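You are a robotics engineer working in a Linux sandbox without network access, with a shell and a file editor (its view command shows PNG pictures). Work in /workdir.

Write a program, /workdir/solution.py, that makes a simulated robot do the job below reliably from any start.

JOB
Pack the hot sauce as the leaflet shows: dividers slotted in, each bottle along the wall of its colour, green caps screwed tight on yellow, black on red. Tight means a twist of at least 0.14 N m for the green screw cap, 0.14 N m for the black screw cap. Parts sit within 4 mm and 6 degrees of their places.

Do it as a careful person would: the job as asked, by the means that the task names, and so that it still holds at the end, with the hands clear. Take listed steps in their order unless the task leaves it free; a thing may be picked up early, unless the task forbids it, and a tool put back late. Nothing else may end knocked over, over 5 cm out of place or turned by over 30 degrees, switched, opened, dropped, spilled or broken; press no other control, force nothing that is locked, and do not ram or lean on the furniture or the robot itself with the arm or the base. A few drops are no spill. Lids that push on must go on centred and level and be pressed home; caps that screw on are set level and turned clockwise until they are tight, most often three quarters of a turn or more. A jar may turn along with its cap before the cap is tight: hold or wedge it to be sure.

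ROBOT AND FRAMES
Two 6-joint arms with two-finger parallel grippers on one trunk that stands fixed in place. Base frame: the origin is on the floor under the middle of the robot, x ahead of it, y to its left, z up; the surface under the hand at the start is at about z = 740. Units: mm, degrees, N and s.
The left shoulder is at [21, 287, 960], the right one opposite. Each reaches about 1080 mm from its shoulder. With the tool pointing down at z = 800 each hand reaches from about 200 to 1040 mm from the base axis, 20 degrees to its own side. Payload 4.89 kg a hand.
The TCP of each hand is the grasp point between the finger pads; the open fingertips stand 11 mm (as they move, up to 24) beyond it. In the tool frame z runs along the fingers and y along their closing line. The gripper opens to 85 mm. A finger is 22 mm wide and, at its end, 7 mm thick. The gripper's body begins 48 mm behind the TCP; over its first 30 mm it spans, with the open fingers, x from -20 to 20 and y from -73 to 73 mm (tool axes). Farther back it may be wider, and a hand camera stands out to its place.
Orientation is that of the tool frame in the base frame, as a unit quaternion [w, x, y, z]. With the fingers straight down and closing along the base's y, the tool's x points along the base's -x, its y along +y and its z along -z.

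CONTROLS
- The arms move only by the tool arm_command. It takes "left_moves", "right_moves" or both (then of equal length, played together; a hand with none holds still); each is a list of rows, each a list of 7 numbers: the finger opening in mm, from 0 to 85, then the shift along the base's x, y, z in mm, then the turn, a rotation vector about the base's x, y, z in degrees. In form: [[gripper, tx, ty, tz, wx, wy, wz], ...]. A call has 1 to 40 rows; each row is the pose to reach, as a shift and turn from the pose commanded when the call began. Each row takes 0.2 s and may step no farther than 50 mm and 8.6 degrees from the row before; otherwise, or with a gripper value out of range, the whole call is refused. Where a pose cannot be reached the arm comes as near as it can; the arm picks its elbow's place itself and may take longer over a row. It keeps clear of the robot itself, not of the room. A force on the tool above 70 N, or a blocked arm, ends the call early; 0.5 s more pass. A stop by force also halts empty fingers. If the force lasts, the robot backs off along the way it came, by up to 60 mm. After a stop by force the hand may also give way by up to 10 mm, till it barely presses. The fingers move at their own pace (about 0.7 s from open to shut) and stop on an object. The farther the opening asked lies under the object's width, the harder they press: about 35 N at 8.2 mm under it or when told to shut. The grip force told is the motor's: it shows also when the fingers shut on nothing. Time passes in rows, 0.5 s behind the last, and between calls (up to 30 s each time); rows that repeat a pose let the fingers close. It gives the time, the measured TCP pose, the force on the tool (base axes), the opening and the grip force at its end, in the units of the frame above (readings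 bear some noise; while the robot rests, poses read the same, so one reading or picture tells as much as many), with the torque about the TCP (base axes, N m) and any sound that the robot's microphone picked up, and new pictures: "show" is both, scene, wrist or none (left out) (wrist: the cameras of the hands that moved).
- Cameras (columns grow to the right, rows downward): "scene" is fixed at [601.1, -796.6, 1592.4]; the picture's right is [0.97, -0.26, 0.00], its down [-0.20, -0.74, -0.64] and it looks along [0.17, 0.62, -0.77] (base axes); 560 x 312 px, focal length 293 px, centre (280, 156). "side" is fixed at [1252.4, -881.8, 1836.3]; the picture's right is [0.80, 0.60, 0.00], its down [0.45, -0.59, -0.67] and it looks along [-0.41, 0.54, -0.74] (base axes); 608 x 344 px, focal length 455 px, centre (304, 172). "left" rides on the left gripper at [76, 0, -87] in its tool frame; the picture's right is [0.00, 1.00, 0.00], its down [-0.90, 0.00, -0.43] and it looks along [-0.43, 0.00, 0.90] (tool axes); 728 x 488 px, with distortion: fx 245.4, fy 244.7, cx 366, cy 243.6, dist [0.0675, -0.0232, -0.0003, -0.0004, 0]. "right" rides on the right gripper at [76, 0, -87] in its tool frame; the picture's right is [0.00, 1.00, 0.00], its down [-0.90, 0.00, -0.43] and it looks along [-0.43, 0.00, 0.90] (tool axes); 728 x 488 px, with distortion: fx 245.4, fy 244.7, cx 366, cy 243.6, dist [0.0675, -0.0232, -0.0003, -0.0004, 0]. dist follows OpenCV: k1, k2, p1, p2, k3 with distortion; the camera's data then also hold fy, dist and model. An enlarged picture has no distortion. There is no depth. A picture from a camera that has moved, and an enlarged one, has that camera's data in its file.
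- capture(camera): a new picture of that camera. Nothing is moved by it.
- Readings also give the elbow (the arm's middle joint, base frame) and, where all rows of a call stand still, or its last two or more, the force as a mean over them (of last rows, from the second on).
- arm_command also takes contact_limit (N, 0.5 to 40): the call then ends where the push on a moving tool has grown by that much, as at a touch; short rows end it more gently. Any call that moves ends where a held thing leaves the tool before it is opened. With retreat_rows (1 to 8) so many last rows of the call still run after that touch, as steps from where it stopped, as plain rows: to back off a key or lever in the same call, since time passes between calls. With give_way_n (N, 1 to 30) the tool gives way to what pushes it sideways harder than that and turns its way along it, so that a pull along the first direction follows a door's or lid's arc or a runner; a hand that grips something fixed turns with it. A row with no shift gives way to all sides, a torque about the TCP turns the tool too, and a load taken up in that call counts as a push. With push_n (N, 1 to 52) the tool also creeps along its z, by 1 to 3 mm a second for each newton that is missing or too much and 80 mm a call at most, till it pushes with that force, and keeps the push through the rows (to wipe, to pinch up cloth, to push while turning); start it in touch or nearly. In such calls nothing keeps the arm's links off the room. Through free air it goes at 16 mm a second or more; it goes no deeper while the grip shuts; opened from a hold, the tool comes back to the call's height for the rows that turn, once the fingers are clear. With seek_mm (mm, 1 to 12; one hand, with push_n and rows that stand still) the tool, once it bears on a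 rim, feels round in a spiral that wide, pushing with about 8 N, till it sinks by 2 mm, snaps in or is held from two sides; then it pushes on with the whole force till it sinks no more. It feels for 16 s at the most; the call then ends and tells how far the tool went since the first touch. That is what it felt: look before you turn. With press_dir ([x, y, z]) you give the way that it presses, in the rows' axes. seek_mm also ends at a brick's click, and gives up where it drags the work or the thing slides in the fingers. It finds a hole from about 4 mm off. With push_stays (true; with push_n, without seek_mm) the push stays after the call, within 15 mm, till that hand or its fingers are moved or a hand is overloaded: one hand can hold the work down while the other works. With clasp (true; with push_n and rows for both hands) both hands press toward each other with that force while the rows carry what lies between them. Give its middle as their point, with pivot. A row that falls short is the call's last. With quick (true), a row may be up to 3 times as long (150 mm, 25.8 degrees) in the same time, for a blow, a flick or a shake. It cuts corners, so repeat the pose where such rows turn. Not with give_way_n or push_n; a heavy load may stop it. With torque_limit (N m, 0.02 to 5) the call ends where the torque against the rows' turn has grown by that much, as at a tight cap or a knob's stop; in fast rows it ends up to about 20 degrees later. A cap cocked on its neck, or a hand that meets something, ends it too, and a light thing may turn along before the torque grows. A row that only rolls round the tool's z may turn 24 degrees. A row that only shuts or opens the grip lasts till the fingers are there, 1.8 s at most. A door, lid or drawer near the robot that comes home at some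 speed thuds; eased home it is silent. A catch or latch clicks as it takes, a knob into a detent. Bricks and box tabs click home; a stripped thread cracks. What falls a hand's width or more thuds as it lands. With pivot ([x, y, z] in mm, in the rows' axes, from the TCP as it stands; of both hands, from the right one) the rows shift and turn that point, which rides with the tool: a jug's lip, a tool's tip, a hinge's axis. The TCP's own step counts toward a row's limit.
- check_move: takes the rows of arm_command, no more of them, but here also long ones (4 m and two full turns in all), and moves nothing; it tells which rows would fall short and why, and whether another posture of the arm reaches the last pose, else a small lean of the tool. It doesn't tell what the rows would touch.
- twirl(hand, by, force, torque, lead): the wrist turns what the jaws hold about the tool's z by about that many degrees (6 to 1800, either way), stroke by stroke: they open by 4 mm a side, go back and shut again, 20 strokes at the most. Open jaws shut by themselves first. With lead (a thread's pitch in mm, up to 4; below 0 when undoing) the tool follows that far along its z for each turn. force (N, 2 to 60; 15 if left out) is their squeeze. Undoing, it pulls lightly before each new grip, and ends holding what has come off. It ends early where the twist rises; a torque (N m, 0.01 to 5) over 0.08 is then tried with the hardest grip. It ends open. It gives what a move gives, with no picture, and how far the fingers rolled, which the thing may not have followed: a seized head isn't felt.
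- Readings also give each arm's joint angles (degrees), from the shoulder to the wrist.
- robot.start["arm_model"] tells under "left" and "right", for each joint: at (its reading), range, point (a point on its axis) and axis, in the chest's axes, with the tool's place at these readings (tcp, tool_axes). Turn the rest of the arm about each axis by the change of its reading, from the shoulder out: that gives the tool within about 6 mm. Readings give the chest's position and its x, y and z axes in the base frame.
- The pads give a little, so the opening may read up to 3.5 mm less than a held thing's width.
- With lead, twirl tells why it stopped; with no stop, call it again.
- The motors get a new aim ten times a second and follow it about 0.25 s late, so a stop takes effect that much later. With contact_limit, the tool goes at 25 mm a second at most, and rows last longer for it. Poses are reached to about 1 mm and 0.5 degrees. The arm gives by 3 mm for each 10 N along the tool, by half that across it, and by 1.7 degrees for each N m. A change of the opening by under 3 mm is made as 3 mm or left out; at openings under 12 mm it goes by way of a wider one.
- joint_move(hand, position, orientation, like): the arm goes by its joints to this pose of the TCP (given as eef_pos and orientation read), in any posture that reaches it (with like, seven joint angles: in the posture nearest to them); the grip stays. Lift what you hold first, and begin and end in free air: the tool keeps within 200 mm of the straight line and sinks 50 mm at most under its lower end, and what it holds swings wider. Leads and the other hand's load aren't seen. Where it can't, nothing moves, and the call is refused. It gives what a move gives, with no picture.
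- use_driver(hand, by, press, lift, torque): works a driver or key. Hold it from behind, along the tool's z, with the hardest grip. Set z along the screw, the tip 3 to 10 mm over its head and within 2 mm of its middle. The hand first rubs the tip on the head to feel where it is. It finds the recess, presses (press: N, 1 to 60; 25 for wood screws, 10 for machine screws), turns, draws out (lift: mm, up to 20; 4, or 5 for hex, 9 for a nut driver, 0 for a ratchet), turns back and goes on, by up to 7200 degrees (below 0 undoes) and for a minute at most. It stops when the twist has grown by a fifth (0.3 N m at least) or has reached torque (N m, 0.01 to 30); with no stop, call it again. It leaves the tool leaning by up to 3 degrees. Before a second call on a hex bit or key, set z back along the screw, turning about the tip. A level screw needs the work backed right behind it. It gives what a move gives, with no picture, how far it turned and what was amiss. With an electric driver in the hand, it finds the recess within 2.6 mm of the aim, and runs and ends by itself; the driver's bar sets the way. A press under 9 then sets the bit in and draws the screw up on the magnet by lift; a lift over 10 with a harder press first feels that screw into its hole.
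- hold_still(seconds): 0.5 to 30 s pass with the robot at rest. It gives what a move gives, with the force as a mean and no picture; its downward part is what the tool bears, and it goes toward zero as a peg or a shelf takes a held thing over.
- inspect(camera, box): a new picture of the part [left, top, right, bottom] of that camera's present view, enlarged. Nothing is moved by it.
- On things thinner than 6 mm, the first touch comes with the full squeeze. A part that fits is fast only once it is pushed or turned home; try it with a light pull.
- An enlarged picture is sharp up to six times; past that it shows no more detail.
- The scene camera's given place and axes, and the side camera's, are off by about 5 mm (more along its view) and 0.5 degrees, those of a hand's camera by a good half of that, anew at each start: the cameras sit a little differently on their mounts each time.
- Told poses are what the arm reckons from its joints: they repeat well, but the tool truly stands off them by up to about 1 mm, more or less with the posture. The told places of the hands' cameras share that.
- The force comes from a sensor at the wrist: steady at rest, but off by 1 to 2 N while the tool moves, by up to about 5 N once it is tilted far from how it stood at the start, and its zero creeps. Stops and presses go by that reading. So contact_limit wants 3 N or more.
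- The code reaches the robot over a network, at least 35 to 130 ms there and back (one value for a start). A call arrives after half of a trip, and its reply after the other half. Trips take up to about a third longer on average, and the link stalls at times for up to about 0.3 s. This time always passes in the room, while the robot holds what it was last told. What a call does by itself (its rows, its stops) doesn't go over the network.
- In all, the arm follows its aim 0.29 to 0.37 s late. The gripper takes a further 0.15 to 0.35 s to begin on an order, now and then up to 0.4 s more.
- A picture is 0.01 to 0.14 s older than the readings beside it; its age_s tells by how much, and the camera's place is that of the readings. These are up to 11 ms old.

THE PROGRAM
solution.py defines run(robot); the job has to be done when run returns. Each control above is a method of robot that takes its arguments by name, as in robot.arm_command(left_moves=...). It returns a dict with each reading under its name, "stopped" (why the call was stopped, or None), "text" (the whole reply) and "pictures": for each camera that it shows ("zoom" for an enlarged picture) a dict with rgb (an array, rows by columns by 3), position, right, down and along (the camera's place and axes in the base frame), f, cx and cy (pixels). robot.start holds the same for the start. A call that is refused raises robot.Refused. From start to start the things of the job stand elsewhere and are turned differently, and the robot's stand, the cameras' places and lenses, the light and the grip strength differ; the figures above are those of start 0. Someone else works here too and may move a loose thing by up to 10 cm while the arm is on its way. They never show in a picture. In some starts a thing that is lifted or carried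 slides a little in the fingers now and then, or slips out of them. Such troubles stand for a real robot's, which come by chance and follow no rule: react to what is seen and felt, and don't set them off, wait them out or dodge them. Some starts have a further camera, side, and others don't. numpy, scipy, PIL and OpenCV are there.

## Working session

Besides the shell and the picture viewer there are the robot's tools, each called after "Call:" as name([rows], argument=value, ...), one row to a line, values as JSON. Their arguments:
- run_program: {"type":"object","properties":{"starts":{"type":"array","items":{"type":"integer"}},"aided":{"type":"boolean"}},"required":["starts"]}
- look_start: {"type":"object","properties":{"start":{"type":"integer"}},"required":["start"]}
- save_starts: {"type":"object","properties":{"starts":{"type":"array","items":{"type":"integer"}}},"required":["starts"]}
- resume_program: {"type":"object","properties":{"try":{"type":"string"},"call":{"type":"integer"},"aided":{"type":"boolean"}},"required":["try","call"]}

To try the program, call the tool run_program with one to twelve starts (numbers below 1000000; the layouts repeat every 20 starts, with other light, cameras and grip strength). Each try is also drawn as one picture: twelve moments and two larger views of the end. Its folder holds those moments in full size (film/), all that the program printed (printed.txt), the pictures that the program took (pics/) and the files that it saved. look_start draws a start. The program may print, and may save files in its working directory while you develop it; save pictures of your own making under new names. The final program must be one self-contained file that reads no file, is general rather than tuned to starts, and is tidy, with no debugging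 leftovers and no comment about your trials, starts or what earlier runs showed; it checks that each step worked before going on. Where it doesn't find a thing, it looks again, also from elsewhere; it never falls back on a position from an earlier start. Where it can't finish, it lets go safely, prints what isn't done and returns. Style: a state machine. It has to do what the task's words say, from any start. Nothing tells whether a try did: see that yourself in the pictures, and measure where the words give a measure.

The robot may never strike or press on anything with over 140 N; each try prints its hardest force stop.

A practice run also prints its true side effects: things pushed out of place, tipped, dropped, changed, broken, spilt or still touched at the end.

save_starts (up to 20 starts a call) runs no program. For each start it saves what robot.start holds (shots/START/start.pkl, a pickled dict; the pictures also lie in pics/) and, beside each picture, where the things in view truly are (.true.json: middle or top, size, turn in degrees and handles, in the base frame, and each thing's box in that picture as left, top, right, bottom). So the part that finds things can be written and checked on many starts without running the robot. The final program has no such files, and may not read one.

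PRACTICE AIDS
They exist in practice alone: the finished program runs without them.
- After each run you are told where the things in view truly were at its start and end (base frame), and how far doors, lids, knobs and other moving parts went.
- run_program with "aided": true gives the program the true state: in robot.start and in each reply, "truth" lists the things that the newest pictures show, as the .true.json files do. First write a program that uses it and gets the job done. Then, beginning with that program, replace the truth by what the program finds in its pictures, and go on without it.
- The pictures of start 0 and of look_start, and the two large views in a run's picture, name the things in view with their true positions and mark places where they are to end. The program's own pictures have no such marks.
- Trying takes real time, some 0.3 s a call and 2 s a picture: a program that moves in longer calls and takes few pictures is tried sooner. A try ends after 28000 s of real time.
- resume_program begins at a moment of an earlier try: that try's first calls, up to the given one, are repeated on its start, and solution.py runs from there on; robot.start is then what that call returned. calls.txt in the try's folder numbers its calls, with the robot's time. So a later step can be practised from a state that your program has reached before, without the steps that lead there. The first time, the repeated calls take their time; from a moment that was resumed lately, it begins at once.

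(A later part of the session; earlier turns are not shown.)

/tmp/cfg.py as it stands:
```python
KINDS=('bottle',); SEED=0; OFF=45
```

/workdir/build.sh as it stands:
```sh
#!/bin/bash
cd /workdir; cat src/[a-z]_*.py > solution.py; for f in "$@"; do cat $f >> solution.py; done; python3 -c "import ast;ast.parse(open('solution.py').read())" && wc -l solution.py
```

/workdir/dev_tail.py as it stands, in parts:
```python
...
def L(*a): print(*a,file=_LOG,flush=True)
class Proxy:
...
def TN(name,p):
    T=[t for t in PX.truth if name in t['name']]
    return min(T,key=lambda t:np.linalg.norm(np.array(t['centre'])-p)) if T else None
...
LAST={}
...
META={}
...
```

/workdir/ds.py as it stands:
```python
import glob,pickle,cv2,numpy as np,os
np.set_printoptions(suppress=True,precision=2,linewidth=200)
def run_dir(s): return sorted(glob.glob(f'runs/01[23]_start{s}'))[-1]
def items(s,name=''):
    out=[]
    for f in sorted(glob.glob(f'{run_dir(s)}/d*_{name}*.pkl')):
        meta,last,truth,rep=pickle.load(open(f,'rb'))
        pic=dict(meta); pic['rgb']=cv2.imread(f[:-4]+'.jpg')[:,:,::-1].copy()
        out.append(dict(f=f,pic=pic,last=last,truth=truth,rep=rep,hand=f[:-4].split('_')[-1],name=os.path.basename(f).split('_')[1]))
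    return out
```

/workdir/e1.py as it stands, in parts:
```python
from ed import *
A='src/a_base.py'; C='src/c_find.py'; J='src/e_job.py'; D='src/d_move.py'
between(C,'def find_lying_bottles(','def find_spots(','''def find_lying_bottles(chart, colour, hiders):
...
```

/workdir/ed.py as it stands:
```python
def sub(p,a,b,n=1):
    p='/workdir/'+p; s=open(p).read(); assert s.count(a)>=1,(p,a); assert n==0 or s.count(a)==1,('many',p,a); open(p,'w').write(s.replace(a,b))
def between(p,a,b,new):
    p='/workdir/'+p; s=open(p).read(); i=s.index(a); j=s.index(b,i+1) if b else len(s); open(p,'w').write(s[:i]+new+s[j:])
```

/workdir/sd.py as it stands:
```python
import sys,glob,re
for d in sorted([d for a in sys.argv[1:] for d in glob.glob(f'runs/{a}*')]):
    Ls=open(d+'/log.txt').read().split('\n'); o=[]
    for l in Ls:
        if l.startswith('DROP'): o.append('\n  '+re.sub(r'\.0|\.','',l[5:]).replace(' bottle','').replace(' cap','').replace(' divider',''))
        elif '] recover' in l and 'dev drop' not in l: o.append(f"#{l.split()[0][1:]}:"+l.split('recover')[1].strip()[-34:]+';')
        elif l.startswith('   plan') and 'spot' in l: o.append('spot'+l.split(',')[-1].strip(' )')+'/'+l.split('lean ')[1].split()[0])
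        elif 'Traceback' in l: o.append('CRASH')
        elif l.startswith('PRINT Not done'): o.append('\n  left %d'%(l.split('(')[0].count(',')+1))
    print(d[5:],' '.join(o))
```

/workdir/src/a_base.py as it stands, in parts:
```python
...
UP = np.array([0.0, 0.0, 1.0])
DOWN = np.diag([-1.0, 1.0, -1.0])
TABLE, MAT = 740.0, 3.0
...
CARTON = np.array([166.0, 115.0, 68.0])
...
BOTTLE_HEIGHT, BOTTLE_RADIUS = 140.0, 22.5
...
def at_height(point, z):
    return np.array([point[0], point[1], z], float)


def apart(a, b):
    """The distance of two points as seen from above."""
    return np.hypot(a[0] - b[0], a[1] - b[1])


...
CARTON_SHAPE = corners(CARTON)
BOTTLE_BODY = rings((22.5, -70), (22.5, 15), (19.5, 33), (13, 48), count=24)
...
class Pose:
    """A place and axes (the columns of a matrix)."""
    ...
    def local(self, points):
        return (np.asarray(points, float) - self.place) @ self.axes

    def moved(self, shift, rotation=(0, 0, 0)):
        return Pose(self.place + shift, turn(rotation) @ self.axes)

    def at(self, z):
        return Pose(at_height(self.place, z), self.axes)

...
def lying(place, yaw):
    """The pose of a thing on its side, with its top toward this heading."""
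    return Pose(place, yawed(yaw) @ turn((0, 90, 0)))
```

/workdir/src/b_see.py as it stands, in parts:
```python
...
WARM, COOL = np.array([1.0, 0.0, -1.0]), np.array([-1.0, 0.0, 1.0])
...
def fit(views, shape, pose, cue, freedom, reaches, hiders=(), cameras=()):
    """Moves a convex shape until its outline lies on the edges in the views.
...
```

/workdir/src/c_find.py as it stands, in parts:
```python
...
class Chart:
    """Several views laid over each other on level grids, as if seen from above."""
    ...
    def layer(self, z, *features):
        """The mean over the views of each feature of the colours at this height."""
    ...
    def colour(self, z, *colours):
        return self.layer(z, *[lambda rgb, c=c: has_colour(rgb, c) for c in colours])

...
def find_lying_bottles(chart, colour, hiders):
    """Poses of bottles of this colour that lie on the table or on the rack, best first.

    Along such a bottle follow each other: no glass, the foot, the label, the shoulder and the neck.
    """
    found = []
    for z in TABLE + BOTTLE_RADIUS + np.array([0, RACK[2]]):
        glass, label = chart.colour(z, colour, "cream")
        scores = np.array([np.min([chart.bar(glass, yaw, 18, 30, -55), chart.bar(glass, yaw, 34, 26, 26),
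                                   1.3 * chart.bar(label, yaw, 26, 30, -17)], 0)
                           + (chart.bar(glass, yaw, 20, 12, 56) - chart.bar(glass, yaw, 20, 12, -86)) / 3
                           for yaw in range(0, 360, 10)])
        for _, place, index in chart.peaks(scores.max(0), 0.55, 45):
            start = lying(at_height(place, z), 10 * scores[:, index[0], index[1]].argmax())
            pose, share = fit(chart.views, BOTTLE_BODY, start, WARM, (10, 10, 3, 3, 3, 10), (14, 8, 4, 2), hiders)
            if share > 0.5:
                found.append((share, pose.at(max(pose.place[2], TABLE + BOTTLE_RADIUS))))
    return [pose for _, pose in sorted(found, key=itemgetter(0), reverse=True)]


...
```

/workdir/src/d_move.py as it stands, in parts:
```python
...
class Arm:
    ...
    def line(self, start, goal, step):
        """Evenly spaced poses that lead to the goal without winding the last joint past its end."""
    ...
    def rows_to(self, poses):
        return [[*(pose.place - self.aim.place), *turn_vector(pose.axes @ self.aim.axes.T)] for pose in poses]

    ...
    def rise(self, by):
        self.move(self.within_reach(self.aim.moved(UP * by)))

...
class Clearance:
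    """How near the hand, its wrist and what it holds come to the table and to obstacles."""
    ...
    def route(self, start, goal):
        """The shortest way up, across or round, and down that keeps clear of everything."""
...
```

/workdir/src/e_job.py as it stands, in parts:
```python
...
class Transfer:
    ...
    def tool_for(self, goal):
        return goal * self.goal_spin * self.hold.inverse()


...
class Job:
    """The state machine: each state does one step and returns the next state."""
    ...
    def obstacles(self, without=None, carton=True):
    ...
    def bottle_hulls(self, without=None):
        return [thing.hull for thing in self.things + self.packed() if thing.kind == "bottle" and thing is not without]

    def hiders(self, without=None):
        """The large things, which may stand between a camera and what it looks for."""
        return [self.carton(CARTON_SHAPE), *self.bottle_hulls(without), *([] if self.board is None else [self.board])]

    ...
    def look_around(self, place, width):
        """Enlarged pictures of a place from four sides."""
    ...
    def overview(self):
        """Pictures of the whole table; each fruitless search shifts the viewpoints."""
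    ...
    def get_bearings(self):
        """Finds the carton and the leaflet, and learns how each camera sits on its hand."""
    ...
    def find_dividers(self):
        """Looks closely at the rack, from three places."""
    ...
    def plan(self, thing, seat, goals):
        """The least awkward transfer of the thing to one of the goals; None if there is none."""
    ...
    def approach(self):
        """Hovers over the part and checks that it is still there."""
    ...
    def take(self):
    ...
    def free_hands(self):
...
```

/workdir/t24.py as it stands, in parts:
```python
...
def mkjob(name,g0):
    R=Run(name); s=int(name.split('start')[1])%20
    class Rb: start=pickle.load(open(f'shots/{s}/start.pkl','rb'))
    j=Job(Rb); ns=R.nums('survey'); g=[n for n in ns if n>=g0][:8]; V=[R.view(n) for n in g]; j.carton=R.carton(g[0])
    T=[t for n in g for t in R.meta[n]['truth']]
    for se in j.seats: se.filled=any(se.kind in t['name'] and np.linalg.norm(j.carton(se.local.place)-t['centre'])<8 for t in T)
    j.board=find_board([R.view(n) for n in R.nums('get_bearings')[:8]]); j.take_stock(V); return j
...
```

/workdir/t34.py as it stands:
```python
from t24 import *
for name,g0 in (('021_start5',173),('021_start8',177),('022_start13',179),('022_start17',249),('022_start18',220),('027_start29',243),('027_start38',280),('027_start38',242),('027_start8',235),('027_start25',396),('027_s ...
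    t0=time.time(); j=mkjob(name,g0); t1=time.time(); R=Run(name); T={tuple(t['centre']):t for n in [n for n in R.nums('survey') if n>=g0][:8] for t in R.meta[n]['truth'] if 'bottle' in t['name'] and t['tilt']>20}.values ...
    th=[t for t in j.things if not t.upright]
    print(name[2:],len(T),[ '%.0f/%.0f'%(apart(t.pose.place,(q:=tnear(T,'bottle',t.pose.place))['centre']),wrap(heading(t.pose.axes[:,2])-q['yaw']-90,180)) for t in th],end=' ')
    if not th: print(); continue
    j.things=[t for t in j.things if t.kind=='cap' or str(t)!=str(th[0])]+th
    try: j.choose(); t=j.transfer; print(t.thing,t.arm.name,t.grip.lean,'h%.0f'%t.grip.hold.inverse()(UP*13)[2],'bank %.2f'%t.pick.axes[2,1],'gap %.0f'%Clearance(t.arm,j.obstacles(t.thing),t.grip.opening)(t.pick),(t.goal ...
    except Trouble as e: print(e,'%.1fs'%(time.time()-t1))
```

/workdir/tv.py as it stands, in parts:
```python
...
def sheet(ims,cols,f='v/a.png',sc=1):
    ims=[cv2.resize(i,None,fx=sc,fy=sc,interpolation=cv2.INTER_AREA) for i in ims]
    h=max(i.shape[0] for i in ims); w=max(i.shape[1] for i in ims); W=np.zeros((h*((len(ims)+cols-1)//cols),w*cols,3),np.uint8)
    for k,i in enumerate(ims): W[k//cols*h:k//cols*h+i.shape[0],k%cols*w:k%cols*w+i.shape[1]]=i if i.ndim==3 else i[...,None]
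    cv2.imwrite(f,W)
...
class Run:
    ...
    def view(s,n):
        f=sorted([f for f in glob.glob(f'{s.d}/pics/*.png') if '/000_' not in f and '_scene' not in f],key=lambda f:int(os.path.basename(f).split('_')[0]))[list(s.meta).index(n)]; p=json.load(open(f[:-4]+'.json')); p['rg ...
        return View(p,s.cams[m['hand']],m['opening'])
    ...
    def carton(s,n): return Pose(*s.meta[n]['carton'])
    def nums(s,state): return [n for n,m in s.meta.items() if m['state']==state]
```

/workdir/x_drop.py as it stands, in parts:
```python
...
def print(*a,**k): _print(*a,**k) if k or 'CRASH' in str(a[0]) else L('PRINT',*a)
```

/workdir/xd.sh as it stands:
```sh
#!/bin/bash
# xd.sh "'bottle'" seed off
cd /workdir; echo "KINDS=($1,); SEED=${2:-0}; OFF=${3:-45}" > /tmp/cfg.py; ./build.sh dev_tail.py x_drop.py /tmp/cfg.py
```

```bash
cd /workdir && python3 - <<'E'
from ed import *
J='src/e_job.py'
sub(J,'''        return [self.carton(CARTON_SHAPE), *self.bottle_hulls(without), *([] if self.board is None else [self.board])]''','''        board = [] if self.board is None else [self.board[self.board[:, 2] > TABLE + 40]]
        return [self.carton(CARTON_SHAPE), *self.bottle_hulls(without), *board]''')
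E
cat > t33.py <<'E'
from t24 import *
j=mkjob('027_start25',330); j.things=[t for t in j.things if t.upright]; c=np.array((915,-497,762.5)); H=j.hiders()
ch=Chart(j.chart.views,c,(120,120),hiders=H); g,l=ch.colour(762.5,'yellow','cream'); print(ch.count[48,48])
for P in (lying(c,-40),lying(c+(-20,16,0),140)):
    p,s=fit(ch.views,BOTTLE_BODY,P,WARM,(10,10,3,3,3,10),(14,8,4,2),H); print(p.place,s)
rgb=np.uint8(np.clip(ch.layer(762.5,*[lambda rgb,k=k:rgb[...,k] for k in (2,1,0)]).transpose(1,2,0)*150,0,255))
sheet([rgb,np.uint8(g*255),np.uint8(l*255)],3,sc=3)
E
python3 t33.py
```

```text
5
[ 916.74 -498.79  762.76] 0.8560700876095119
[ 894.56 -480.38  762.39] 0.5511221945137157
```

View /workdir/v/a.png

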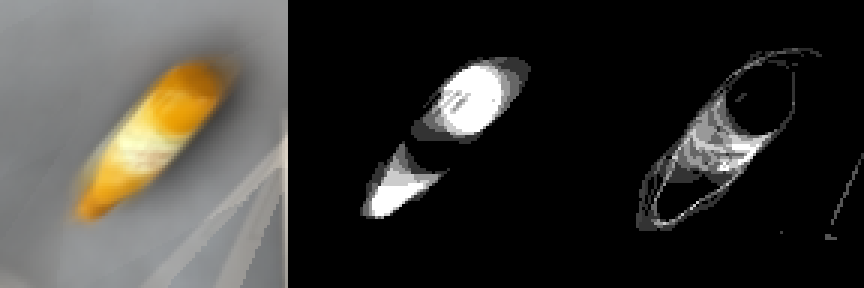

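```bash
cd /workdir && python3 - <<'E'
from ed import *
C='src/c_find.py'
sub(C,'''            pose, share = fit(chart.views, BOTTLE_BODY, start, WARM, (10, 10, 3, 3, 3, 10), (14, 8, 4, 2), hiders)
            if share > 0.5:
                found.append((share, pose.at(max(pose.place[2], TABLE + BOTTLE_RADIUS))))''','''            for guess in (start, start * Pose(-UP * 28, DOWN)):
                pose, share = fit(chart.views, BOTTLE_BODY, guess, WARM, (10, 10, 3, 3, 3, 10), (14, 8, 4, 2), hiders)
                if share > 0.55:
                    found.append((share, pose.at(max(pose.place[2], TABLE + BOTTLE_RADIUS))))''')
sub('t34.py',"(('021_start5',173),('021_start8',177),('022_start13',179),('022_start17',249),('022_start18',220),('027_start29',243),('027_start38',280),('027_start38',242),('027_start8',235),('027_start25',396),('027_start25',330))","(('021_start8',177),('027_start29',243),('027_start38',280),('027_start25',330))")
E
python3 t34.py; ./xd.sh "'bottle'"
```

```text
1_start8 1 ['4/-0'] red bottle right 60 h-12 bank -0.00 gap 22 [-225.    6.   48.] 0 11+3s
7_start29 1 ['1/-0'] no red bottle is within reach 1.9s
7_start38 1 ['1/1'] red bottle right -120 h-54 bank 0.00 gap 3 [-94. -34.   0.] 90 11+2s
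7_start25 2 ['4/0', '2/0'] yellow bottle left 60 h-32 bank -0.26 gap 6 [ -1. 136.  48.] 0 11+1s
1665 solution.py
```

Call:
run_program(starts=[25,29,38,8], aided=true)

```text
start 25: the program ran to its end; ended at 896 s after 469 calls; force stops 0; side effects: none; picture: runs/028_start25/film.png
truly, at the start (base frame, mm): sauce carton middle [637.0, -64.0, 777.0], turned 157.0 degrees; long divider middle [757.0, 200.0, 776.0], turned -90.0 degrees; short divider middle [715.0, 200.0, 776.0], turned -90.0 degrees; short divider middle [673.0, 200.0, 776.0], turned -90.0 degrees; yellow sauce bottle middle [753.0, -325.0, 810.0], turned 146.0 degrees; yellow sauce bottle middle [852.0, -460.0, 810.0], turned 8.0 degrees; yellow sauce bottle middle [472.0, -28.0, 810.0], turned -15.0 degrees; red sauce bottle middle [491.0, -513.0, 810.0], turned -69.0 degrees; red sauce bottle middle [654.0, -311.0, 810.0], turned -5.0 degrees; red sauce bottle middle [679.0, -476.0, 810.0], turned -25.0 degrees; green screw cap middle [796.0, 73.0, 748.0], turned 172.0 degrees; green screw cap middle [677.0, -390.0, 748.0], turned 113.0 degrees; green screw cap middle [471.0, 131.0, 748.0], turned -40.0 degrees; black screw cap middle [594.0, 275.0, 748.0], turned -124.0 degrees; black screw cap middle [539.0, -272.0, 748.0], turned -156.0 degrees; black screw cap middle [573.0, 95.0, 748.0], turned -80.0 degrees
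truly, at the end (base frame, mm): sauce carton middle [637.0, -64.0, 777.0], turned 157.0 degrees; long divider middle [637.0, -64.0, 779.0], turned -23.0 degrees; short divider middle [614.0, -54.0, 779.0], turned -113.0 degrees; short divider middle [660.0, -74.0, 779.0], turned -113.0 degrees; yellow sauce bottle middle [600.0, -21.0, 817.0], turned -131.0 degrees; yellow sauce bottle middle [647.0, -42.0, 817.0], turned 23.0 degrees; yellow sauce bottle middle [695.0, -60.0, 817.0], turned -120.0 degrees; red sauce bottle middle [628.0, -88.0, 817.0], turned -18.0 degrees; red sauce bottle middle [580.0, -67.0, 817.0], turned 104.0 degrees; red sauce bottle middle [673.0, -108.0, 817.0], turned 163.0 degrees; green screw cap middle [796.0, 73.0, 748.0], turned 172.0 degrees; green screw cap middle [677.0, -390.0, 748.0], turned 113.0 degrees; green screw cap middle [471.0, 132.0, 748.0], turned -40.0 degrees; black screw cap middle [594.0, 275.0, 748.0], turned -124.0 degrees; black screw cap middle [539.0, -272.0, 748.0], turned -156.0 degrees; black screw cap middle [573.0, 95.0, 748.0], turned -80.0 degrees

start 29: the program ran to its end; ended at 865 s after 448 calls; force stops 0; side effects: sauce bottle2 was dropped, not set down; sauce bottle1 was dropped, not set down; sauce bottle5 was dropped, not set down; picture: runs/028_start29/film.png
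truly, at the start (base frame, mm): sauce carton middle [584.0, -37.0, 777.0], turned -91.0 degrees; long divider middle [707.0, 300.0, 776.0], turned -90.0 degrees; short divider middle [665.0, 300.0, 776.0], turned -90.0 degrees; short divider middle [623.0, 300.0, 776.0], turned -90.0 degrees; yellow sauce bottle middle [551.0, -294.0, 810.0], turned 19.0 degrees; yellow sauce bottle middle [640.0, -310.0, 810.0], turned 26.0 degrees; yellow sauce bottle middle [746.0, -195.0, 810.0], turned -67.0 degrees; red sauce bottle middle [720.0, -2.0, 810.0], turned 77.0 degrees; red sauce bottle middle [591.0, -204.0, 810.0], turned 14.0 degrees; red sauce bottle middle [664.0, -392.0, 810.0], turned 176.0 degrees; green screw cap middle [558.0, 323.0, 748.0], turned -31.0 degrees; green screw cap middle [659.0, -525.0, 748.0], turned -168.0 degrees; green screw cap middle [404.0, 45.0, 748.0], turned 55.0 degrees; black screw cap middle [533.0, 405.0, 748.0], turned -54.0 degrees; black screw cap middle [433.0, -234.0, 748.0], turned 131.0 degrees; black screw cap middle [434.0, -46.0, 748.0], turned -3.0 degrees
truly, at the end (base frame, mm): sauce carton middle [582.0, -36.0, 777.0], turned -90.0 degrees; long divider middle [582.0, -36.0, 779.0], turned 90.0 degrees; short divider middle [582.0, -10.0, 779.0], turned 180.0 degrees; short divider middle [582.0, -62.0, 779.0], turned 180.0 degrees; yellow sauce bottle middle [557.0, 14.0, 817.0], turned 49.0 degrees; yellow sauce bottle middle [556.0, -88.0, 817.0], turned -119.0 degrees; yellow sauce bottle middle [556.0, -36.0, 817.0], turned -12.0 degrees; red sauce bottle middle [608.0, -88.0, 817.0], turned -125.0 degrees; red sauce bottle middle [608.0, 14.0, 817.0], turned 29.0 degrees; red sauce bottle middle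 [608.0, -36.0, 817.0], turned -88.0 degrees; green screw cap middle [558.0, 323.0, 748.0], turned -31.0 degrees; green screw cap middle [659.0, -525.0, 748.0], turned -168.0 degrees; green screw cap middle [404.0, 45.0, 748.0], turned 55.0 degrees; black screw cap middle [533.0, 405.0, 748.0], turned -54.0 degrees; black screw cap middle [410.0, -254.0, 748.0], turned 131.0 degrees; black screw cap middle [434.0, -46.0, 748.0], turned -3.0 degrees

start 38: the program ran to its end; ended at 912 s after 497 calls; force stops 0; side effects: none; picture: runs/028_start38/film.png
truly, at the start (base frame, mm): sauce carton middle [630.0, -23.0, 777.0], turned 56.0 degrees; long divider middle [707.0, 300.0, 776.0], turned -90.0 degrees; short divider middle [665.0, 300.0, 776.0], turned -90.0 degrees; short divider middle [623.0, 300.0, 776.0], turned -90.0 degrees; yellow sauce bottle middle [625.0, -208.0, 810.0], turned -93.0 degrees; yellow sauce bottle middle [433.0, -88.0, 810.0], turned -157.0 degrees; yellow sauce bottle middle [565.0, -329.0, 810.0], turned 8.0 degrees; red sauce bottle middle [537.0, -207.0, 810.0], turned 66.0 degrees; red sauce bottle middle [421.0, 36.0, 810.0], turned -124.0 degrees; red sauce bottle middle [649.0, -446.0, 810.0], turned -11.0 degrees; green screw cap middle [436.0, 131.0, 748.0], turned -84.0 degrees; green screw cap middle [744.0, -262.0, 748.0], turned 89.0 degrees; green screw cap middle [574.0, 202.0, 748.0], turned -69.0 degrees; black screw cap middle [501.0, 213.0, 748.0], turned 121.0 degrees; black screw cap middle [408.0, -260.0, 748.0], turned 92.0 degrees; black screw cap middle [693.0, 164.0, 748.0], turned 37.0 degrees
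truly, at the end (base frame, mm): sauce carton middle [630.0, -23.0, 777.0], turned 56.0 degrees; long divider middle [630.0, -23.0, 779.0], turned -124.0 degrees; short divider middle [644.0, -2.0, 779.0], turned 146.0 degrees; short divider middle [615.0, -44.0, 779.0], turned 146.0 degrees; yellow sauce bottle middle [679.0, 6.0, 817.0], turned -75.0 degrees; yellow sauce bottle middle [651.0, -37.0, 817.0], turned -160.0 degrees; yellow sauce bottle middle [622.0, -80.0, 817.0], turned 110.0 degrees; red sauce bottle middle [581.0, -51.0, 817.0], turned -45.0 degrees; red sauce bottle middle [637.0, 34.0, 817.0], turned -112.0 degrees; red sauce bottle middle [608.0, -9.0, 817.0], turned 31.0 degrees; green screw cap middle [436.0, 131.0, 748.0], turned -84.0 degrees; green screw cap middle [744.0, -262.0, 748.0], turned 89.0 degrees; green screw cap middle [574.0, 202.0, 748.0], turned -69.0 degrees; black screw cap middle [501.0, 213.0, 748.0], turned 121.0 degrees; black screw cap middle [408.0, -260.0, 748.0], turned 92.0 degrees; black screw cap middle [693.0, 164.0, 748.0], turned 37.0 degrees

start 8: the program ran to its end; ended at 430 s after 221 calls; force stops 0; side effects: none; picture: runs/028_start8/film.png
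truly, at the start (base frame, mm): sauce carton middle [687.0, -175.0, 777.0], turned -40.0 degrees; long divider middle [807.0, 250.0, 776.0], turned -90.0 degrees; short divider middle [765.0, 250.0, 776.0], turned -90.0 degrees; short divider middle [723.0, 250.0, 776.0], turned -90.0 degrees; yellow sauce bottle middle [515.0, -422.0, 810.0], turned -16.0 degrees; yellow sauce bottle middle [778.0, -405.0, 810.0], turned -180.0 degrees; yellow sauce bottle middle [770.0, -511.0, 810.0], turned 27.0 degrees; red sauce bottle middle [522.0, -292.0, 810.0], turned 69.0 degrees; red sauce bottle middle [536.0, -8.0, 810.0], turned 152.0 degrees; red sauce bottle middle [970.0, -451.0, 810.0], turned 152.0 degrees; green screw cap middle [656.0, 175.0, 748.0], turned -107.0 degrees; green screw cap middle [737.0, -347.0, 748.0], turned -79.0 degrees; green screw cap middle [576.0, 117.0, 748.0], turned 127.0 degrees; black screw cap middle [510.0, 215.0, 748.0], turned -125.0 degrees; black screw cap middle [523.0, -91.0, 748.0], turned -5.0 degrees; black screw cap middle [632.0, 116.0, 748.0], turned 93.0 degrees
truly, at the end (base frame, mm): sauce carton middle [687.0, -175.0, 777.0], turned -40.0 degrees; long divider middle [687.0, -175.0, 779.0], turned -40.0 degrees; short divider middle [722.0, 219.0, 759.0], turned -80.0 degrees; short divider middle [707.0, -191.0, 779.0], turned 50.0 degrees; yellow sauce bottle middle [515.0, -422.0, 810.0], turned -16.0 degrees; yellow sauce bottle middle [778.0, -405.0, 810.0], turned -180.0 degrees; yellow sauce bottle middle [770.0, -511.0, 810.0], turned 27.0 degrees; red sauce bottle middle [522.0, -292.0, 810.0], turned 69.0 degrees; red sauce bottle middle [536.0, -8.0, 810.0], turned 152.0 degrees; red sauce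 bottle middle [970.0, -451.0, 810.0], turned 152.0 degrees; green screw cap middle [656.0, 175.0, 748.0], turned -107.0 degrees; green screw cap middle [737.0, -347.0, 748.0], turned -79.0 degrees; green screw cap middle [576.0, 117.0, 748.0], turned 127.0 degrees; black screw cap middle [510.0, 215.0, 748.0], turned -125.0 degrees; black screw cap middle [523.0, -91.0, 748.0], turned -5.0 degrees; black screw cap middle [632.0, 116.0, 748.0], turned 93.0 degrees
```

```bash
cd /workdir && python3 sd.py 028
```

```text
028_start25 
  red at [ 621 -200  987] -> [([636, -333, 763], 90)] spot0/-60 
  red at [ 670 -402  988] -> [([676, -552, 763], 90)] spot0/-45 
  red at [ 621 -518  988] -> [([586, -655, 763], 90)] spot0/-45 
  yellow at [ 473  -28 1003] -> [([480, 66, 765], 88)] spot0/-45 
  yellow at [ 754 -325 1039] -> [([838, -358, 763], 90)] spot90/-90 spot0/-60 spot0/-60 
  yellow at [ 810 -371 1062] -> [([724, -418, 763], 90)] spot0/60 
  left 6
028_start29 
  red at [702 -17 988] -> [([671, 10, 805], 40)] 
  red at [ 705 -369  987] -> [([714, 73, 763], 90), ([724, -326, 763], 90)] spot0/60 spot0/-60 
  red at [ 750 -298 1048] -> [([743, -407, 763], 90)] spot0/-45 
  yellow at [ 676 -173 1018] -> [([836, -208, 763], 90)] 
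  yellow at [ 570 -183  987] -> [([452, -244, 762], 90)] spot0/60 spot0/-60 
  yellow at [ 477 -285  988] -> [([428, -413, 763], 90)] spot0/-45 
  left 6
028_start38 #70:he part slipped out of the fingers; 
  red at [ 556 -163  987] -> [([594, -265, 763], 90)] spot0/0 spot90/-120 spot0/60 spot0/60 
  red at [ 479 -305  989] -> [([442, -413, 763], 90)] spot0/-45 
  red at [ 489 -361  987] -> [([538, -466, 763], 90)] spot0/-45 
  yellow at [ 710 -170  988] -> [([711, -170, 810], 0)] 
  yellow at [ 506  -94 1017] -> [([361, -97, 762], 90)] spot0/60 
  yellow at [ 581 -261  987] -> [([577, -400, 763], 90)] spot0/-45 
  left 6
028_start8 #91:he part slipped out of the fingers; #118:no short divider is within reach; #143:no short divider is within reach; #168:no short divider is within reach; #193:no short divider is within reach; 
  left 13
```

```bash
cd /workdir && grep -E "^DROP|heard|plan.*bottle|set_down|feel True|held|measure.*None" runs/028_start29/log.txt | sed -n '10,200p' | awk '/set_down/{getline; print "   SD",$NF; next} /feel True/{print "   ins",$NF; next} /held/{printf " held %s",$2; next} /plan/{printf "\n%s %s",$2,$4$5$6; next} {print substr($0,1,110)}' | grep -v '^$' | head -50; echo; grep -c heard runs/028_start25/log.txt
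```

```text
   ins 6.1
red [720.7-3.6810. held 21.8DROP red bottle at [702. -17. 988.] -> [([671.0, 10.0, 805.0], 40)]
red [591.5-205.3 held 21.8   ins 6.0
red [665.9-393.2 held 21.4DROP red bottle at [ 705. -369.  987.] -> [([714.0, 73.0, 763.0], 90), ([724.0, -326.0, 763.0], 90)]
red [712.973.1763.5] held 43.7   SD 8.8
red [510.250.810.] held 21.8   ins 5.8
red [727.1-325.7 held 43.7   SD 10.6
red [790.-410. held 21.4   heard ['heard: thud']
DROP red bottle at [ 750. -298. 1048.] -> [([743.0, -407.0, 763.0], 90)]
red [745.2-408.9 held 43.3   SD 11.6
red [830.-450. held 21.8   ins 6.1
yellow [747.7-195.6 held 21.8   heard ['heard: thud']
DROP yellow bottle at [ 676. -173. 1018.] -> [([836.0, -208.0, 763.0], 90)]
yellow [553.1-295. held 21.8   ins 6.1
yellow [642.3-311. held 21.8   heard ['heard: thud']
DROP yellow bottle at [ 570. -183.  987.] -> [([452.0, -244.0, 762.0], 90)]
yellow [452.7-243.9 held 43.3   SD 7.7
yellow [838.5-209.3 held 43.7   SD 11.1
yellow [790.-290. held 21.8   ins 6.0
yellow [450.-350. held 21.4   heard ['heard: thud']
DROP yellow bottle at [ 477. -285.  988.] -> [([428.0, -413.0, 763.0], 90)]
yellow [429.4-414.8 held 43.3   SD 10.4
yellow [510.-410. held 21.8   ins 5.9

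5
```

```bash
cd /workdir; python3 - <<'E'
from tv import *
R=Run('028_start8'); ns=R.nums('find_dividers'); print(ns[:9]); print([t for t in R.meta[ns[3]]['truth'] if 'short' in t['name']])
R2=Run('028_start25'); n2=R2.nums('find_dividers')
sheet([R.view(n).raw[:,:,::-1] for n in ns[3:6]]+[R2.view(n).raw[:,:,::-1] for n in n2[:3]],3,sc=0.65)
E
grep -l '"tilt": [1-9][0-9]' runs/0[12]*/pics/*.true.json 2>/dev/null | head -0; ls runs/028_start8 | head; ls runs/028_start8/pics | head -5
```

```text
[42, 44, 46, 114, 116, 118, 139, 141, 143]
[{'name': 'short divider', 'centre': [722.0, 219.0, 759.0], 'size': [107.0, 3.0, 64.0], 'yaw': -80.0, 'tilt': 90, 'foot_top_z': [758.0, 761.0]}, {'name': 'short divider', 'centre': [707.0, -191.0, 779.0], 'size': [107.0, 3.0, 64.0], 'yaw': 50.0, 'tilt': 0, 'foot_top_z': [747.0, 811.0]}]
calls.txt
film
film.png
log.txt
meta.pkl
pics
printed.txt
solution.py
000_left.json
000_left.png
000_right.json
000_right.png
000_scene.json
```

View /workdir/v/a.png

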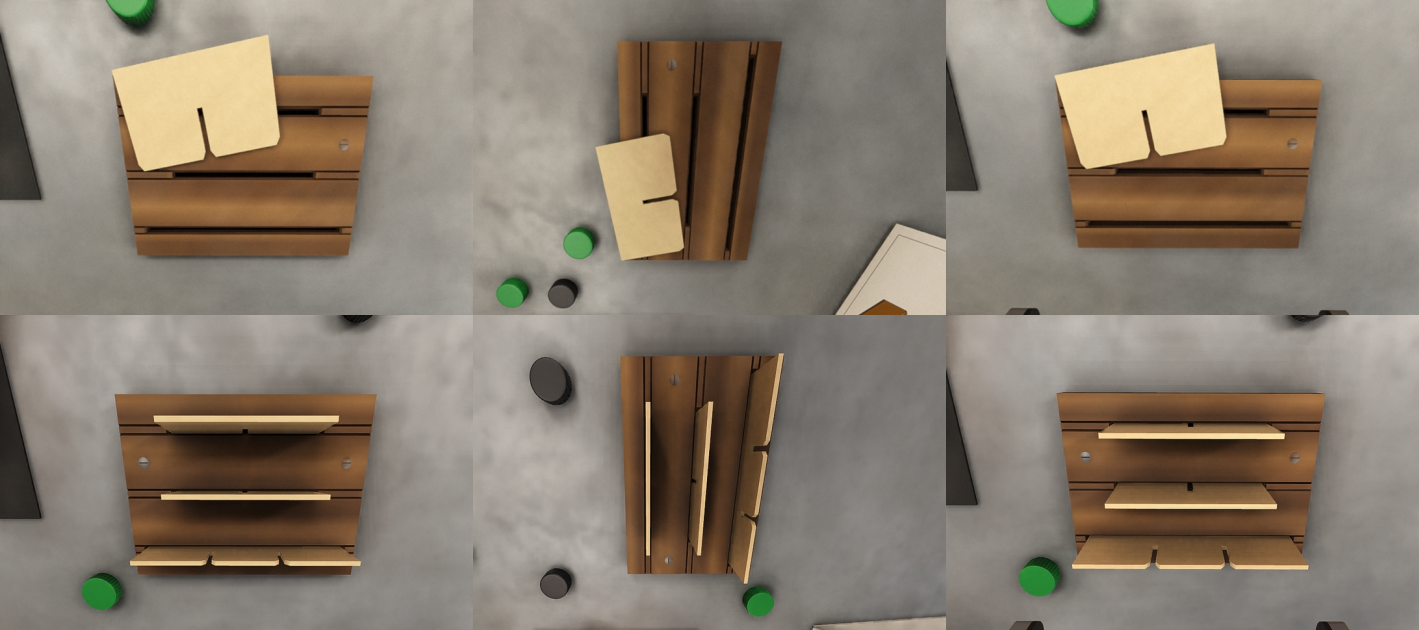

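```bash
cd /workdir
cat > x_div.py <<'E'

def stage(j):
    j.get_bearings(); j.find_dividers()
    rng=np.random.default_rng(int(j.robot.start['pictures']['left']['rgb'].astype(int).sum()))
    D=[t for t in j.things if t.kind=='divider']; D.sort(key=lambda t:(t.sort,apart(t.pose.place,j.carton.place)))
    for k,th in enumerate(D):
        try:
            tr=TN('divider',th.pose.place)
            if tr['tilt']>8 or apart(tr['centre'],th.pose.place)>5: continue
            seat=j.seats[k]; j.transfer=t=j.plan(th,seat,[j.carton*seat.local]); arm=t.arm
            if j.approach()!=j.take: continue
            j.take()
            goal=t.tool_for(j.carton*seat.local).moved(UP*78)
            way=Clearance(arm,j.obstacles(),3,th,t.hold).route(arm.aim,goal); P=[arm.aim]
            for g in way: P+=arm.line(P[-1],g,25)
            ok=[i for i,p in enumerate(P) if i>1 and (np.abs(j.carton.local(p.place))[:2]>CARTON[:2]/2+25).any()]
            i=rng.choice(ok); rows=arm.rows_to(P[1:i+2])
            arm.reading=j.robot.arm_command(**{f'{arm.name}_moves':[[0.0 if n<i-2 else 14.0,*map(float,r)] for n,r in enumerate(rows)]}); arm.aim=arm.pose; arm.grip=14.0; arm.loaded=False
            arm.rise(80)
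        except Trouble as e:
            L('   stage trouble',e); j.free_hands()
        T=j.robot.capture(camera='scene').get('truth'); F=[x for x in T if 'divider' in x['name'] and x['tilt']>8 and not any(apart(x['centre'],s[0]['centre'])<3 for s in STAGED)]
        L('DROP',[(x['name'],x['centre'],x['tilt']) for x in F])
        for x in F:
            n0=PX.n; LAST['state']='survey'; j.overview(); LAST['state']='around'; j.look_around(at_height(x['centre'],765)+np.append(rng.uniform(-10,10,2),0),200)
            STAGED.append((x,n0,PX.n,T))
STAGED=[]
def run(robot):
    global PX,JOB
    PX=Proxy(robot); JOB=j=Job(PX)
    try: stage(j)
    except Exception: L(_tb.format_exc()); print('CRASH',_tb.format_exc()[-600:])
    _pk.dump((META,{a.name:(a.camera.mount,a.camera.tint) for a in j.arms}),open('meta.pkl','wb')); _pk.dump(STAGED,open('staged.pkl','wb'))
    L(f'end calls {PX.n} t {PX.t} pics {PX.pics}')
E
./build.sh dev_tail.py x_div.py
```

```text
1666 solution.py
```

Call:
run_program(starts=[0,3,7,13,14,19], aided=true)

```text
start 0: the program ran to its end; ended at 227 s after 125 calls; force stops 0; side effects: none; picture: runs/029_start0/film.png
truly, at the start (base frame, mm): sauce carton middle [729.0, -67.0, 777.0], turned -143.0 degrees; long divider middle [857.0, 250.0, 776.0], turned -90.0 degrees; short divider middle [815.0, 250.0, 776.0], turned -90.0 degrees; short divider middle [773.0, 250.0, 776.0], turned -90.0 degrees; yellow sauce bottle middle [604.0, -472.0, 810.0], turned -11.0 degrees; yellow sauce bottle middle [681.0, -263.0, 810.0], turned 41.0 degrees; yellow sauce bottle middle [568.0, -271.0, 810.0], turned -158.0 degrees; red sauce bottle middle [875.0, -340.0, 810.0], turned -100.0 degrees; red sauce bottle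 middle [887.0, -50.0, 810.0], turned -71.0 degrees; red sauce bottle middle [858.0, -467.0, 810.0], turned -93.0 degrees; green screw cap middle [616.0, 167.0, 748.0], turned -174.0 degrees; green screw cap middle [523.0, -184.0, 748.0], turned -161.0 degrees; green screw cap middle [674.0, 270.0, 748.0], turned 42.0 degrees; black screw cap middle [787.0, 125.0, 748.0], turned -169.0 degrees; black screw cap middle [812.0, -567.0, 748.0], turned 11.0 degrees; black screw cap middle [616.0, 98.0, 748.0], turned -119.0 degrees
truly, at the end (base frame, mm): sauce carton middle [729.0, -67.0, 777.0], turned -143.0 degrees; long divider middle [826.0, 161.0, 759.0], turned -18.0 degrees; short divider middle [813.0, 251.0, 776.0], turned -90.0 degrees; short divider middle [723.0, 115.0, 743.0], turned -68.0 degrees; yellow sauce bottle middle [604.0, -472.0, 810.0], turned -11.0 degrees; yellow sauce bottle middle [681.0, -263.0, 810.0], turned 41.0 degrees; yellow sauce bottle middle [568.0, -271.0, 810.0], turned -158.0 degrees; red sauce bottle middle [875.0, -340.0, 810.0], turned -100.0 degrees; red sauce bottle middle [887.0, -50.0, 810.0], turned -71.0 degrees; red sauce bottle middle [858.0, -467.0, 810.0], turned -93.0 degrees; green screw cap middle [616.0, 167.0, 748.0], turned -174.0 degrees; green screw cap middle [523.0, -184.0, 748.0], turned -161.0 degrees; green screw cap middle [674.0, 270.0, 748.0], turned 42.0 degrees; black screw cap middle [787.0, 125.0, 748.0], turned -169.0 degrees; black screw cap middle [812.0, -567.0, 748.0], turned 11.0 degrees; black screw cap middle [616.0, 98.0, 748.0], turned -119.0 degrees

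start 3: the program ran to its end; ended at 229 s after 128 calls; force stops 0; side effects: none; picture: runs/029_start3/film.png
truly, at the start (base frame, mm): sauce carton middle [722.0, 25.0, 777.0], turned 87.0 degrees; long divider middle [807.0, 250.0, 776.0], turned -90.0 degrees; short divider middle [765.0, 250.0, 776.0], turned -90.0 degrees; short divider middle [723.0, 250.0, 776.0], turned -90.0 degrees; yellow sauce bottle middle [608.0, -221.0, 810.0], turned 57.0 degrees; yellow sauce bottle middle [773.0, -403.0, 810.0], turned -55.0 degrees; yellow sauce bottle middle [851.0, -73.0, 810.0], turned 108.0 degrees; red sauce bottle middle [686.0, -492.0, 810.0], turned 27.0 degrees; red sauce bottle middle [519.0, -97.0, 810.0], turned 24.0 degrees; red sauce bottle middle [769.0, -262.0, 810.0], turned 63.0 degrees; green screw cap middle [641.0, 213.0, 748.0], turned 118.0 degrees; green screw cap middle [500.0, -344.0, 748.0], turned 93.0 degrees; green screw cap middle [565.0, 167.0, 748.0], turned 148.0 degrees; black screw cap middle [844.0, 50.0, 748.0], turned -109.0 degrees; black screw cap middle [546.0, 35.0, 748.0], turned -122.0 degrees; black screw cap middle [590.0, 315.0, 748.0], turned 170.0 degrees
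truly, at the end (base frame, mm): sauce carton middle [722.0, 25.0, 777.0], turned 87.0 degrees; long divider middle [822.0, 196.0, 759.0], turned -90.0 degrees; short divider middle [765.0, 250.0, 776.0], turned -90.0 degrees; short divider middle [696.0, 172.0, 759.0], turned -53.0 degrees; yellow sauce bottle middle [608.0, -221.0, 810.0], turned 57.0 degrees; yellow sauce bottle middle [773.0, -403.0, 810.0], turned -55.0 degrees; yellow sauce bottle middle [851.0, -73.0, 810.0], turned 108.0 degrees; red sauce bottle middle [686.0, -492.0, 810.0], turned 27.0 degrees; red sauce bottle middle [519.0, -97.0, 810.0], turned 24.0 degrees; red sauce bottle middle [769.0, -262.0, 810.0], turned 63.0 degrees; green screw cap middle [641.0, 215.0, 748.0], turned 117.0 degrees; green screw cap middle [500.0, -344.0, 748.0], turned 93.0 degrees; green screw cap middle [565.0, 167.0, 748.0], turned 148.0 degrees; black screw cap middle [844.0, 50.0, 748.0], turned -109.0 degrees; black screw cap middle [546.0, 35.0, 748.0], turned -122.0 degrees; black screw cap middle [590.0, 315.0, 748.0], turned 170.0 degrees

start 7: the program ran to its end; ended at 227 s after 129 calls; force stops 0; side effects: none; picture: runs/029_start7/film.png
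truly, at the start (base frame, mm): sauce carton middle [716.0, 70.0, 777.0], turned -113.0 degrees; long divider middle [807.0, 350.0, 776.0], turned -90.0 degrees; short divider middle [765.0, 350.0, 776.0], turned -90.0 degrees; short divider middle [723.0, 350.0, 776.0], turned -90.0 degrees; yellow sauce bottle middle [500.0, -131.0, 810.0], turned 5.0 degrees; yellow sauce bottle middle [624.0, -362.0, 810.0], turned 161.0 degrees; yellow sauce bottle middle [804.0, -402.0, 810.0], turned -84.0 degrees; red sauce bottle middle [720.0, -150.0, 810.0], turned 129.0 degrees; red sauce bottle middle [541.0, -57.0, 810.0], turned 90.0 degrees; red sauce bottle middle [625.0, -146.0, 810.0], turned 161.0 degrees; green screw cap middle [612.0, 374.0, 748.0], turned -76.0 degrees; green screw cap middle [551.0, -272.0, 748.0], turned 3.0 degrees; green screw cap middle [845.0, 227.0, 748.0], turned -83.0 degrees; black screw cap middle [508.0, 421.0, 748.0], turned -89.0 degrees; black screw cap middle [535.0, 130.0, 748.0], turned -96.0 degrees; black screw cap middle [542.0, 46.0, 748.0], turned -107.0 degrees
truly, at the end (base frame, mm): sauce carton middle [716.0, 70.0, 777.0], turned -113.0 degrees; long divider middle [830.0, 305.0, 759.0], turned -94.0 degrees; short divider middle [793.0, 299.0, 762.0], turned -104.0 degrees; short divider middle [721.0, 349.0, 776.0], turned -90.0 degrees; yellow sauce bottle middle [500.0, -131.0, 810.0], turned 5.0 degrees; yellow sauce bottle middle [624.0, -362.0, 810.0], turned 161.0 degrees; yellow sauce bottle middle [804.0, -402.0, 810.0], turned -84.0 degrees; red sauce bottle middle [720.0, -150.0, 810.0], turned 129.0 degrees; red sauce bottle middle [541.0, -57.0, 810.0], turned 90.0 degrees; red sauce bottle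 middle [625.0, -146.0, 810.0], turned 161.0 degrees; green screw cap middle [612.0, 374.0, 748.0], turned -76.0 degrees; green screw cap middle [551.0, -272.0, 748.0], turned 3.0 degrees; green screw cap middle [845.0, 227.0, 748.0], turned -83.0 degrees; black screw cap middle [508.0, 421.0, 748.0], turned -89.0 degrees; black screw cap middle [535.0, 130.0, 748.0], turned -96.0 degrees; black screw cap middle [542.0, 46.0, 748.0], turned -107.0 degrees

start 13: the program ran to its end; ended at 286 s after 159 calls; force stops 0; side effects: none; picture: runs/029_start13/film.png
truly, at the start (base frame, mm): sauce carton middle [696.0, -88.0, 777.0], turned -35.0 degrees; long divider middle [807.0, 200.0, 776.0], turned -90.0 degrees; short divider middle [765.0, 200.0, 776.0], turned -90.0 degrees; short divider middle [723.0, 200.0, 776.0], turned -90.0 degrees; yellow sauce bottle middle [604.0, -408.0, 810.0], turned 105.0 degrees; yellow sauce bottle middle [760.0, -457.0, 810.0], turned -114.0 degrees; yellow sauce bottle middle [676.0, -310.0, 810.0], turned 106.0 degrees; red sauce bottle middle [890.0, -537.0, 810.0], turned -98.0 degrees; red sauce bottle middle [676.0, -492.0, 810.0], turned -82.0 degrees; red sauce bottle middle [842.0, -237.0, 810.0], turned 122.0 degrees; green screw cap middle [507.0, 24.0, 748.0], turned 81.0 degrees; green screw cap middle [515.0, -90.0, 748.0], turned 118.0 degrees; green screw cap middle [576.0, 330.0, 748.0], turned -177.0 degrees; black screw cap middle [843.0, -58.0, 748.0], turned -157.0 degrees; black screw cap middle [751.0, -293.0, 748.0], turned 90.0 degrees; black screw cap middle [488.0, 185.0, 748.0], turned -108.0 degrees
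truly, at the end (base frame, mm): sauce carton middle [696.0, -88.0, 777.0], turned -35.0 degrees; long divider middle [842.0, 185.0, 754.0], turned -88.0 degrees; short divider middle [735.0, 16.0, 747.0], turned -16.0 degrees; short divider middle [682.0, 55.0, 744.0], turned -29.0 degrees; yellow sauce bottle middle [604.0, -408.0, 810.0], turned 105.0 degrees; yellow sauce bottle middle [760.0, -457.0, 810.0], turned -114.0 degrees; yellow sauce bottle middle [676.0, -310.0, 810.0], turned 106.0 degrees; red sauce bottle middle [890.0, -537.0, 810.0], turned -98.0 degrees; red sauce bottle middle [676.0, -492.0, 810.0], turned -82.0 degrees; red sauce bottle middle [842.0, -237.0, 810.0], turned 122.0 degrees; green screw cap middle [507.0, 24.0, 748.0], turned 81.0 degrees; green screw cap middle [515.0, -90.0, 748.0], turned 118.0 degrees; green screw cap middle [576.0, 330.0, 748.0], turned -177.0 degrees; black screw cap middle [843.0, -58.0, 748.0], turned -157.0 degrees; black screw cap middle [751.0, -293.0, 748.0], turned 90.0 degrees; black screw cap middle [488.0, 185.0, 748.0], turned -108.0 degrees

start 14: the program ran to its end; ended at 219 s after 125 calls; force stops 0; side effects: none; picture: runs/029_start14/film.png
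truly, at the start (base frame, mm): sauce carton middle [697.0, 62.0, 777.0], turned 110.0 degrees; long divider middle [757.0, 350.0, 776.0], turned -90.0 degrees; short divider middle [715.0, 350.0, 776.0], turned -90.0 degrees; short divider middle [673.0, 350.0, 776.0], turned -90.0 degrees; yellow sauce bottle middle [774.0, -309.0, 810.0], turned -12.0 degrees; yellow sauce bottle middle [603.0, -247.0, 810.0], turned 34.0 degrees; yellow sauce bottle middle [565.0, -162.0, 810.0], turned -34.0 degrees; red sauce bottle middle [534.0, -453.0, 810.0], turned -178.0 degrees; red sauce bottle middle [647.0, -345.0, 810.0], turned -55.0 degrees; red sauce bottle middle [870.0, -391.0, 810.0], turned 20.0 degrees; green screw cap middle [451.0, -2.0, 748.0], turned 142.0 degrees; green screw cap middle [633.0, -476.0, 748.0], turned -21.0 degrees; green screw cap middle [567.0, 257.0, 748.0], turned -1.0 degrees; black screw cap middle [476.0, 459.0, 748.0], turned -147.0 degrees; black screw cap middle [726.0, -127.0, 748.0], turned 72.0 degrees; black screw cap middle [573.0, 342.0, 748.0], turned -155.0 degrees
truly, at the end (base frame, mm): sauce carton middle [697.0, 62.0, 777.0], turned 110.0 degrees; long divider middle [775.0, 273.0, 759.0], turned -121.0 degrees; short divider middle [707.0, 292.0, 759.0], turned -117.0 degrees; short divider middle [671.0, 351.0, 776.0], turned -90.0 degrees; yellow sauce bottle middle [774.0, -309.0, 810.0], turned -12.0 degrees; yellow sauce bottle middle [603.0, -247.0, 810.0], turned 34.0 degrees; yellow sauce bottle middle [565.0, -162.0, 810.0], turned -34.0 degrees; red sauce bottle middle [534.0, -453.0, 810.0], turned -178.0 degrees; red sauce bottle middle [647.0, -345.0, 810.0], turned -55.0 degrees; red sauce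 bottle middle [870.0, -391.0, 810.0], turned 20.0 degrees; green screw cap middle [451.0, -2.0, 748.0], turned 142.0 degrees; green screw cap middle [633.0, -476.0, 748.0], turned -21.0 degrees; green screw cap middle [567.0, 257.0, 748.0], turned -1.0 degrees; black screw cap middle [476.0, 459.0, 748.0], turned -147.0 degrees; black screw cap middle [726.0, -127.0, 748.0], turned 72.0 degrees; black screw cap middle [573.0, 342.0, 748.0], turned -155.0 degrees

start 19: the program ran to its end; ended at 180 s after 96 calls; force stops 0; side effects: none; picture: runs/029_start19/film.png
truly, at the start (base frame, mm): sauce carton middle [607.0, 10.0, 777.0], turned 100.0 degrees; long divider middle [757.0, 300.0, 776.0], turned -90.0 degrees; short divider middle [715.0, 300.0, 776.0], turned -90.0 degrees; short divider middle [673.0, 300.0, 776.0], turned -90.0 degrees; yellow sauce bottle middle [750.0, -263.0, 810.0], turned 35.0 degrees; yellow sauce bottle middle [472.0, -302.0, 810.0], turned 90.0 degrees; yellow sauce bottle middle [754.0, -186.0, 810.0], turned 167.0 degrees; red sauce bottle middle [800.0, -49.0, 810.0], turned 6.0 degrees; red sauce bottle middle [530.0, -468.0, 810.0], turned -43.0 degrees; red sauce bottle middle [616.0, -183.0, 810.0], turned -6.0 degrees; green screw cap middle [831.0, 339.0, 748.0], turned 54.0 degrees; green screw cap middle [675.0, -254.0, 748.0], turned 136.0 degrees; green screw cap middle [530.0, 223.0, 748.0], turned 72.0 degrees; black screw cap middle [586.0, 266.0, 748.0], turned -125.0 degrees; black screw cap middle [764.0, -119.0, 748.0], turned -46.0 degrees; black screw cap middle [509.0, 362.0, 748.0], turned 2.0 degrees
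truly, at the end (base frame, mm): sauce carton middle [607.0, 10.0, 777.0], turned 100.0 degrees; long divider middle [727.0, 264.0, 789.0], turned -113.0 degrees; short divider middle [713.0, 300.0, 776.0], turned -90.0 degrees; short divider middle [675.0, 300.0, 776.0], turned -90.0 degrees; yellow sauce bottle middle [750.0, -263.0, 810.0], turned 35.0 degrees; yellow sauce bottle middle [472.0, -302.0, 810.0], turned 90.0 degrees; yellow sauce bottle middle [754.0, -186.0, 810.0], turned 167.0 degrees; red sauce bottle middle [800.0, -49.0, 810.0], turned 6.0 degrees; red sauce bottle middle [530.0, -468.0, 810.0], turned -43.0 degrees; red sauce bottle middle [616.0, -183.0, 810.0], turned -6.0 degrees; green screw cap middle [831.0, 339.0, 748.0], turned 54.0 degrees; green screw cap middle [675.0, -254.0, 748.0], turned 136.0 degrees; green screw cap middle [530.0, 223.0, 748.0], turned 72.0 degrees; black screw cap middle [586.0, 266.0, 748.0], turned -125.0 degrees; black screw cap middle [764.0, -119.0, 748.0], turned -46.0 degrees; black screw cap middle [509.0, 362.0, 748.0], turned 2.0 degrees
```

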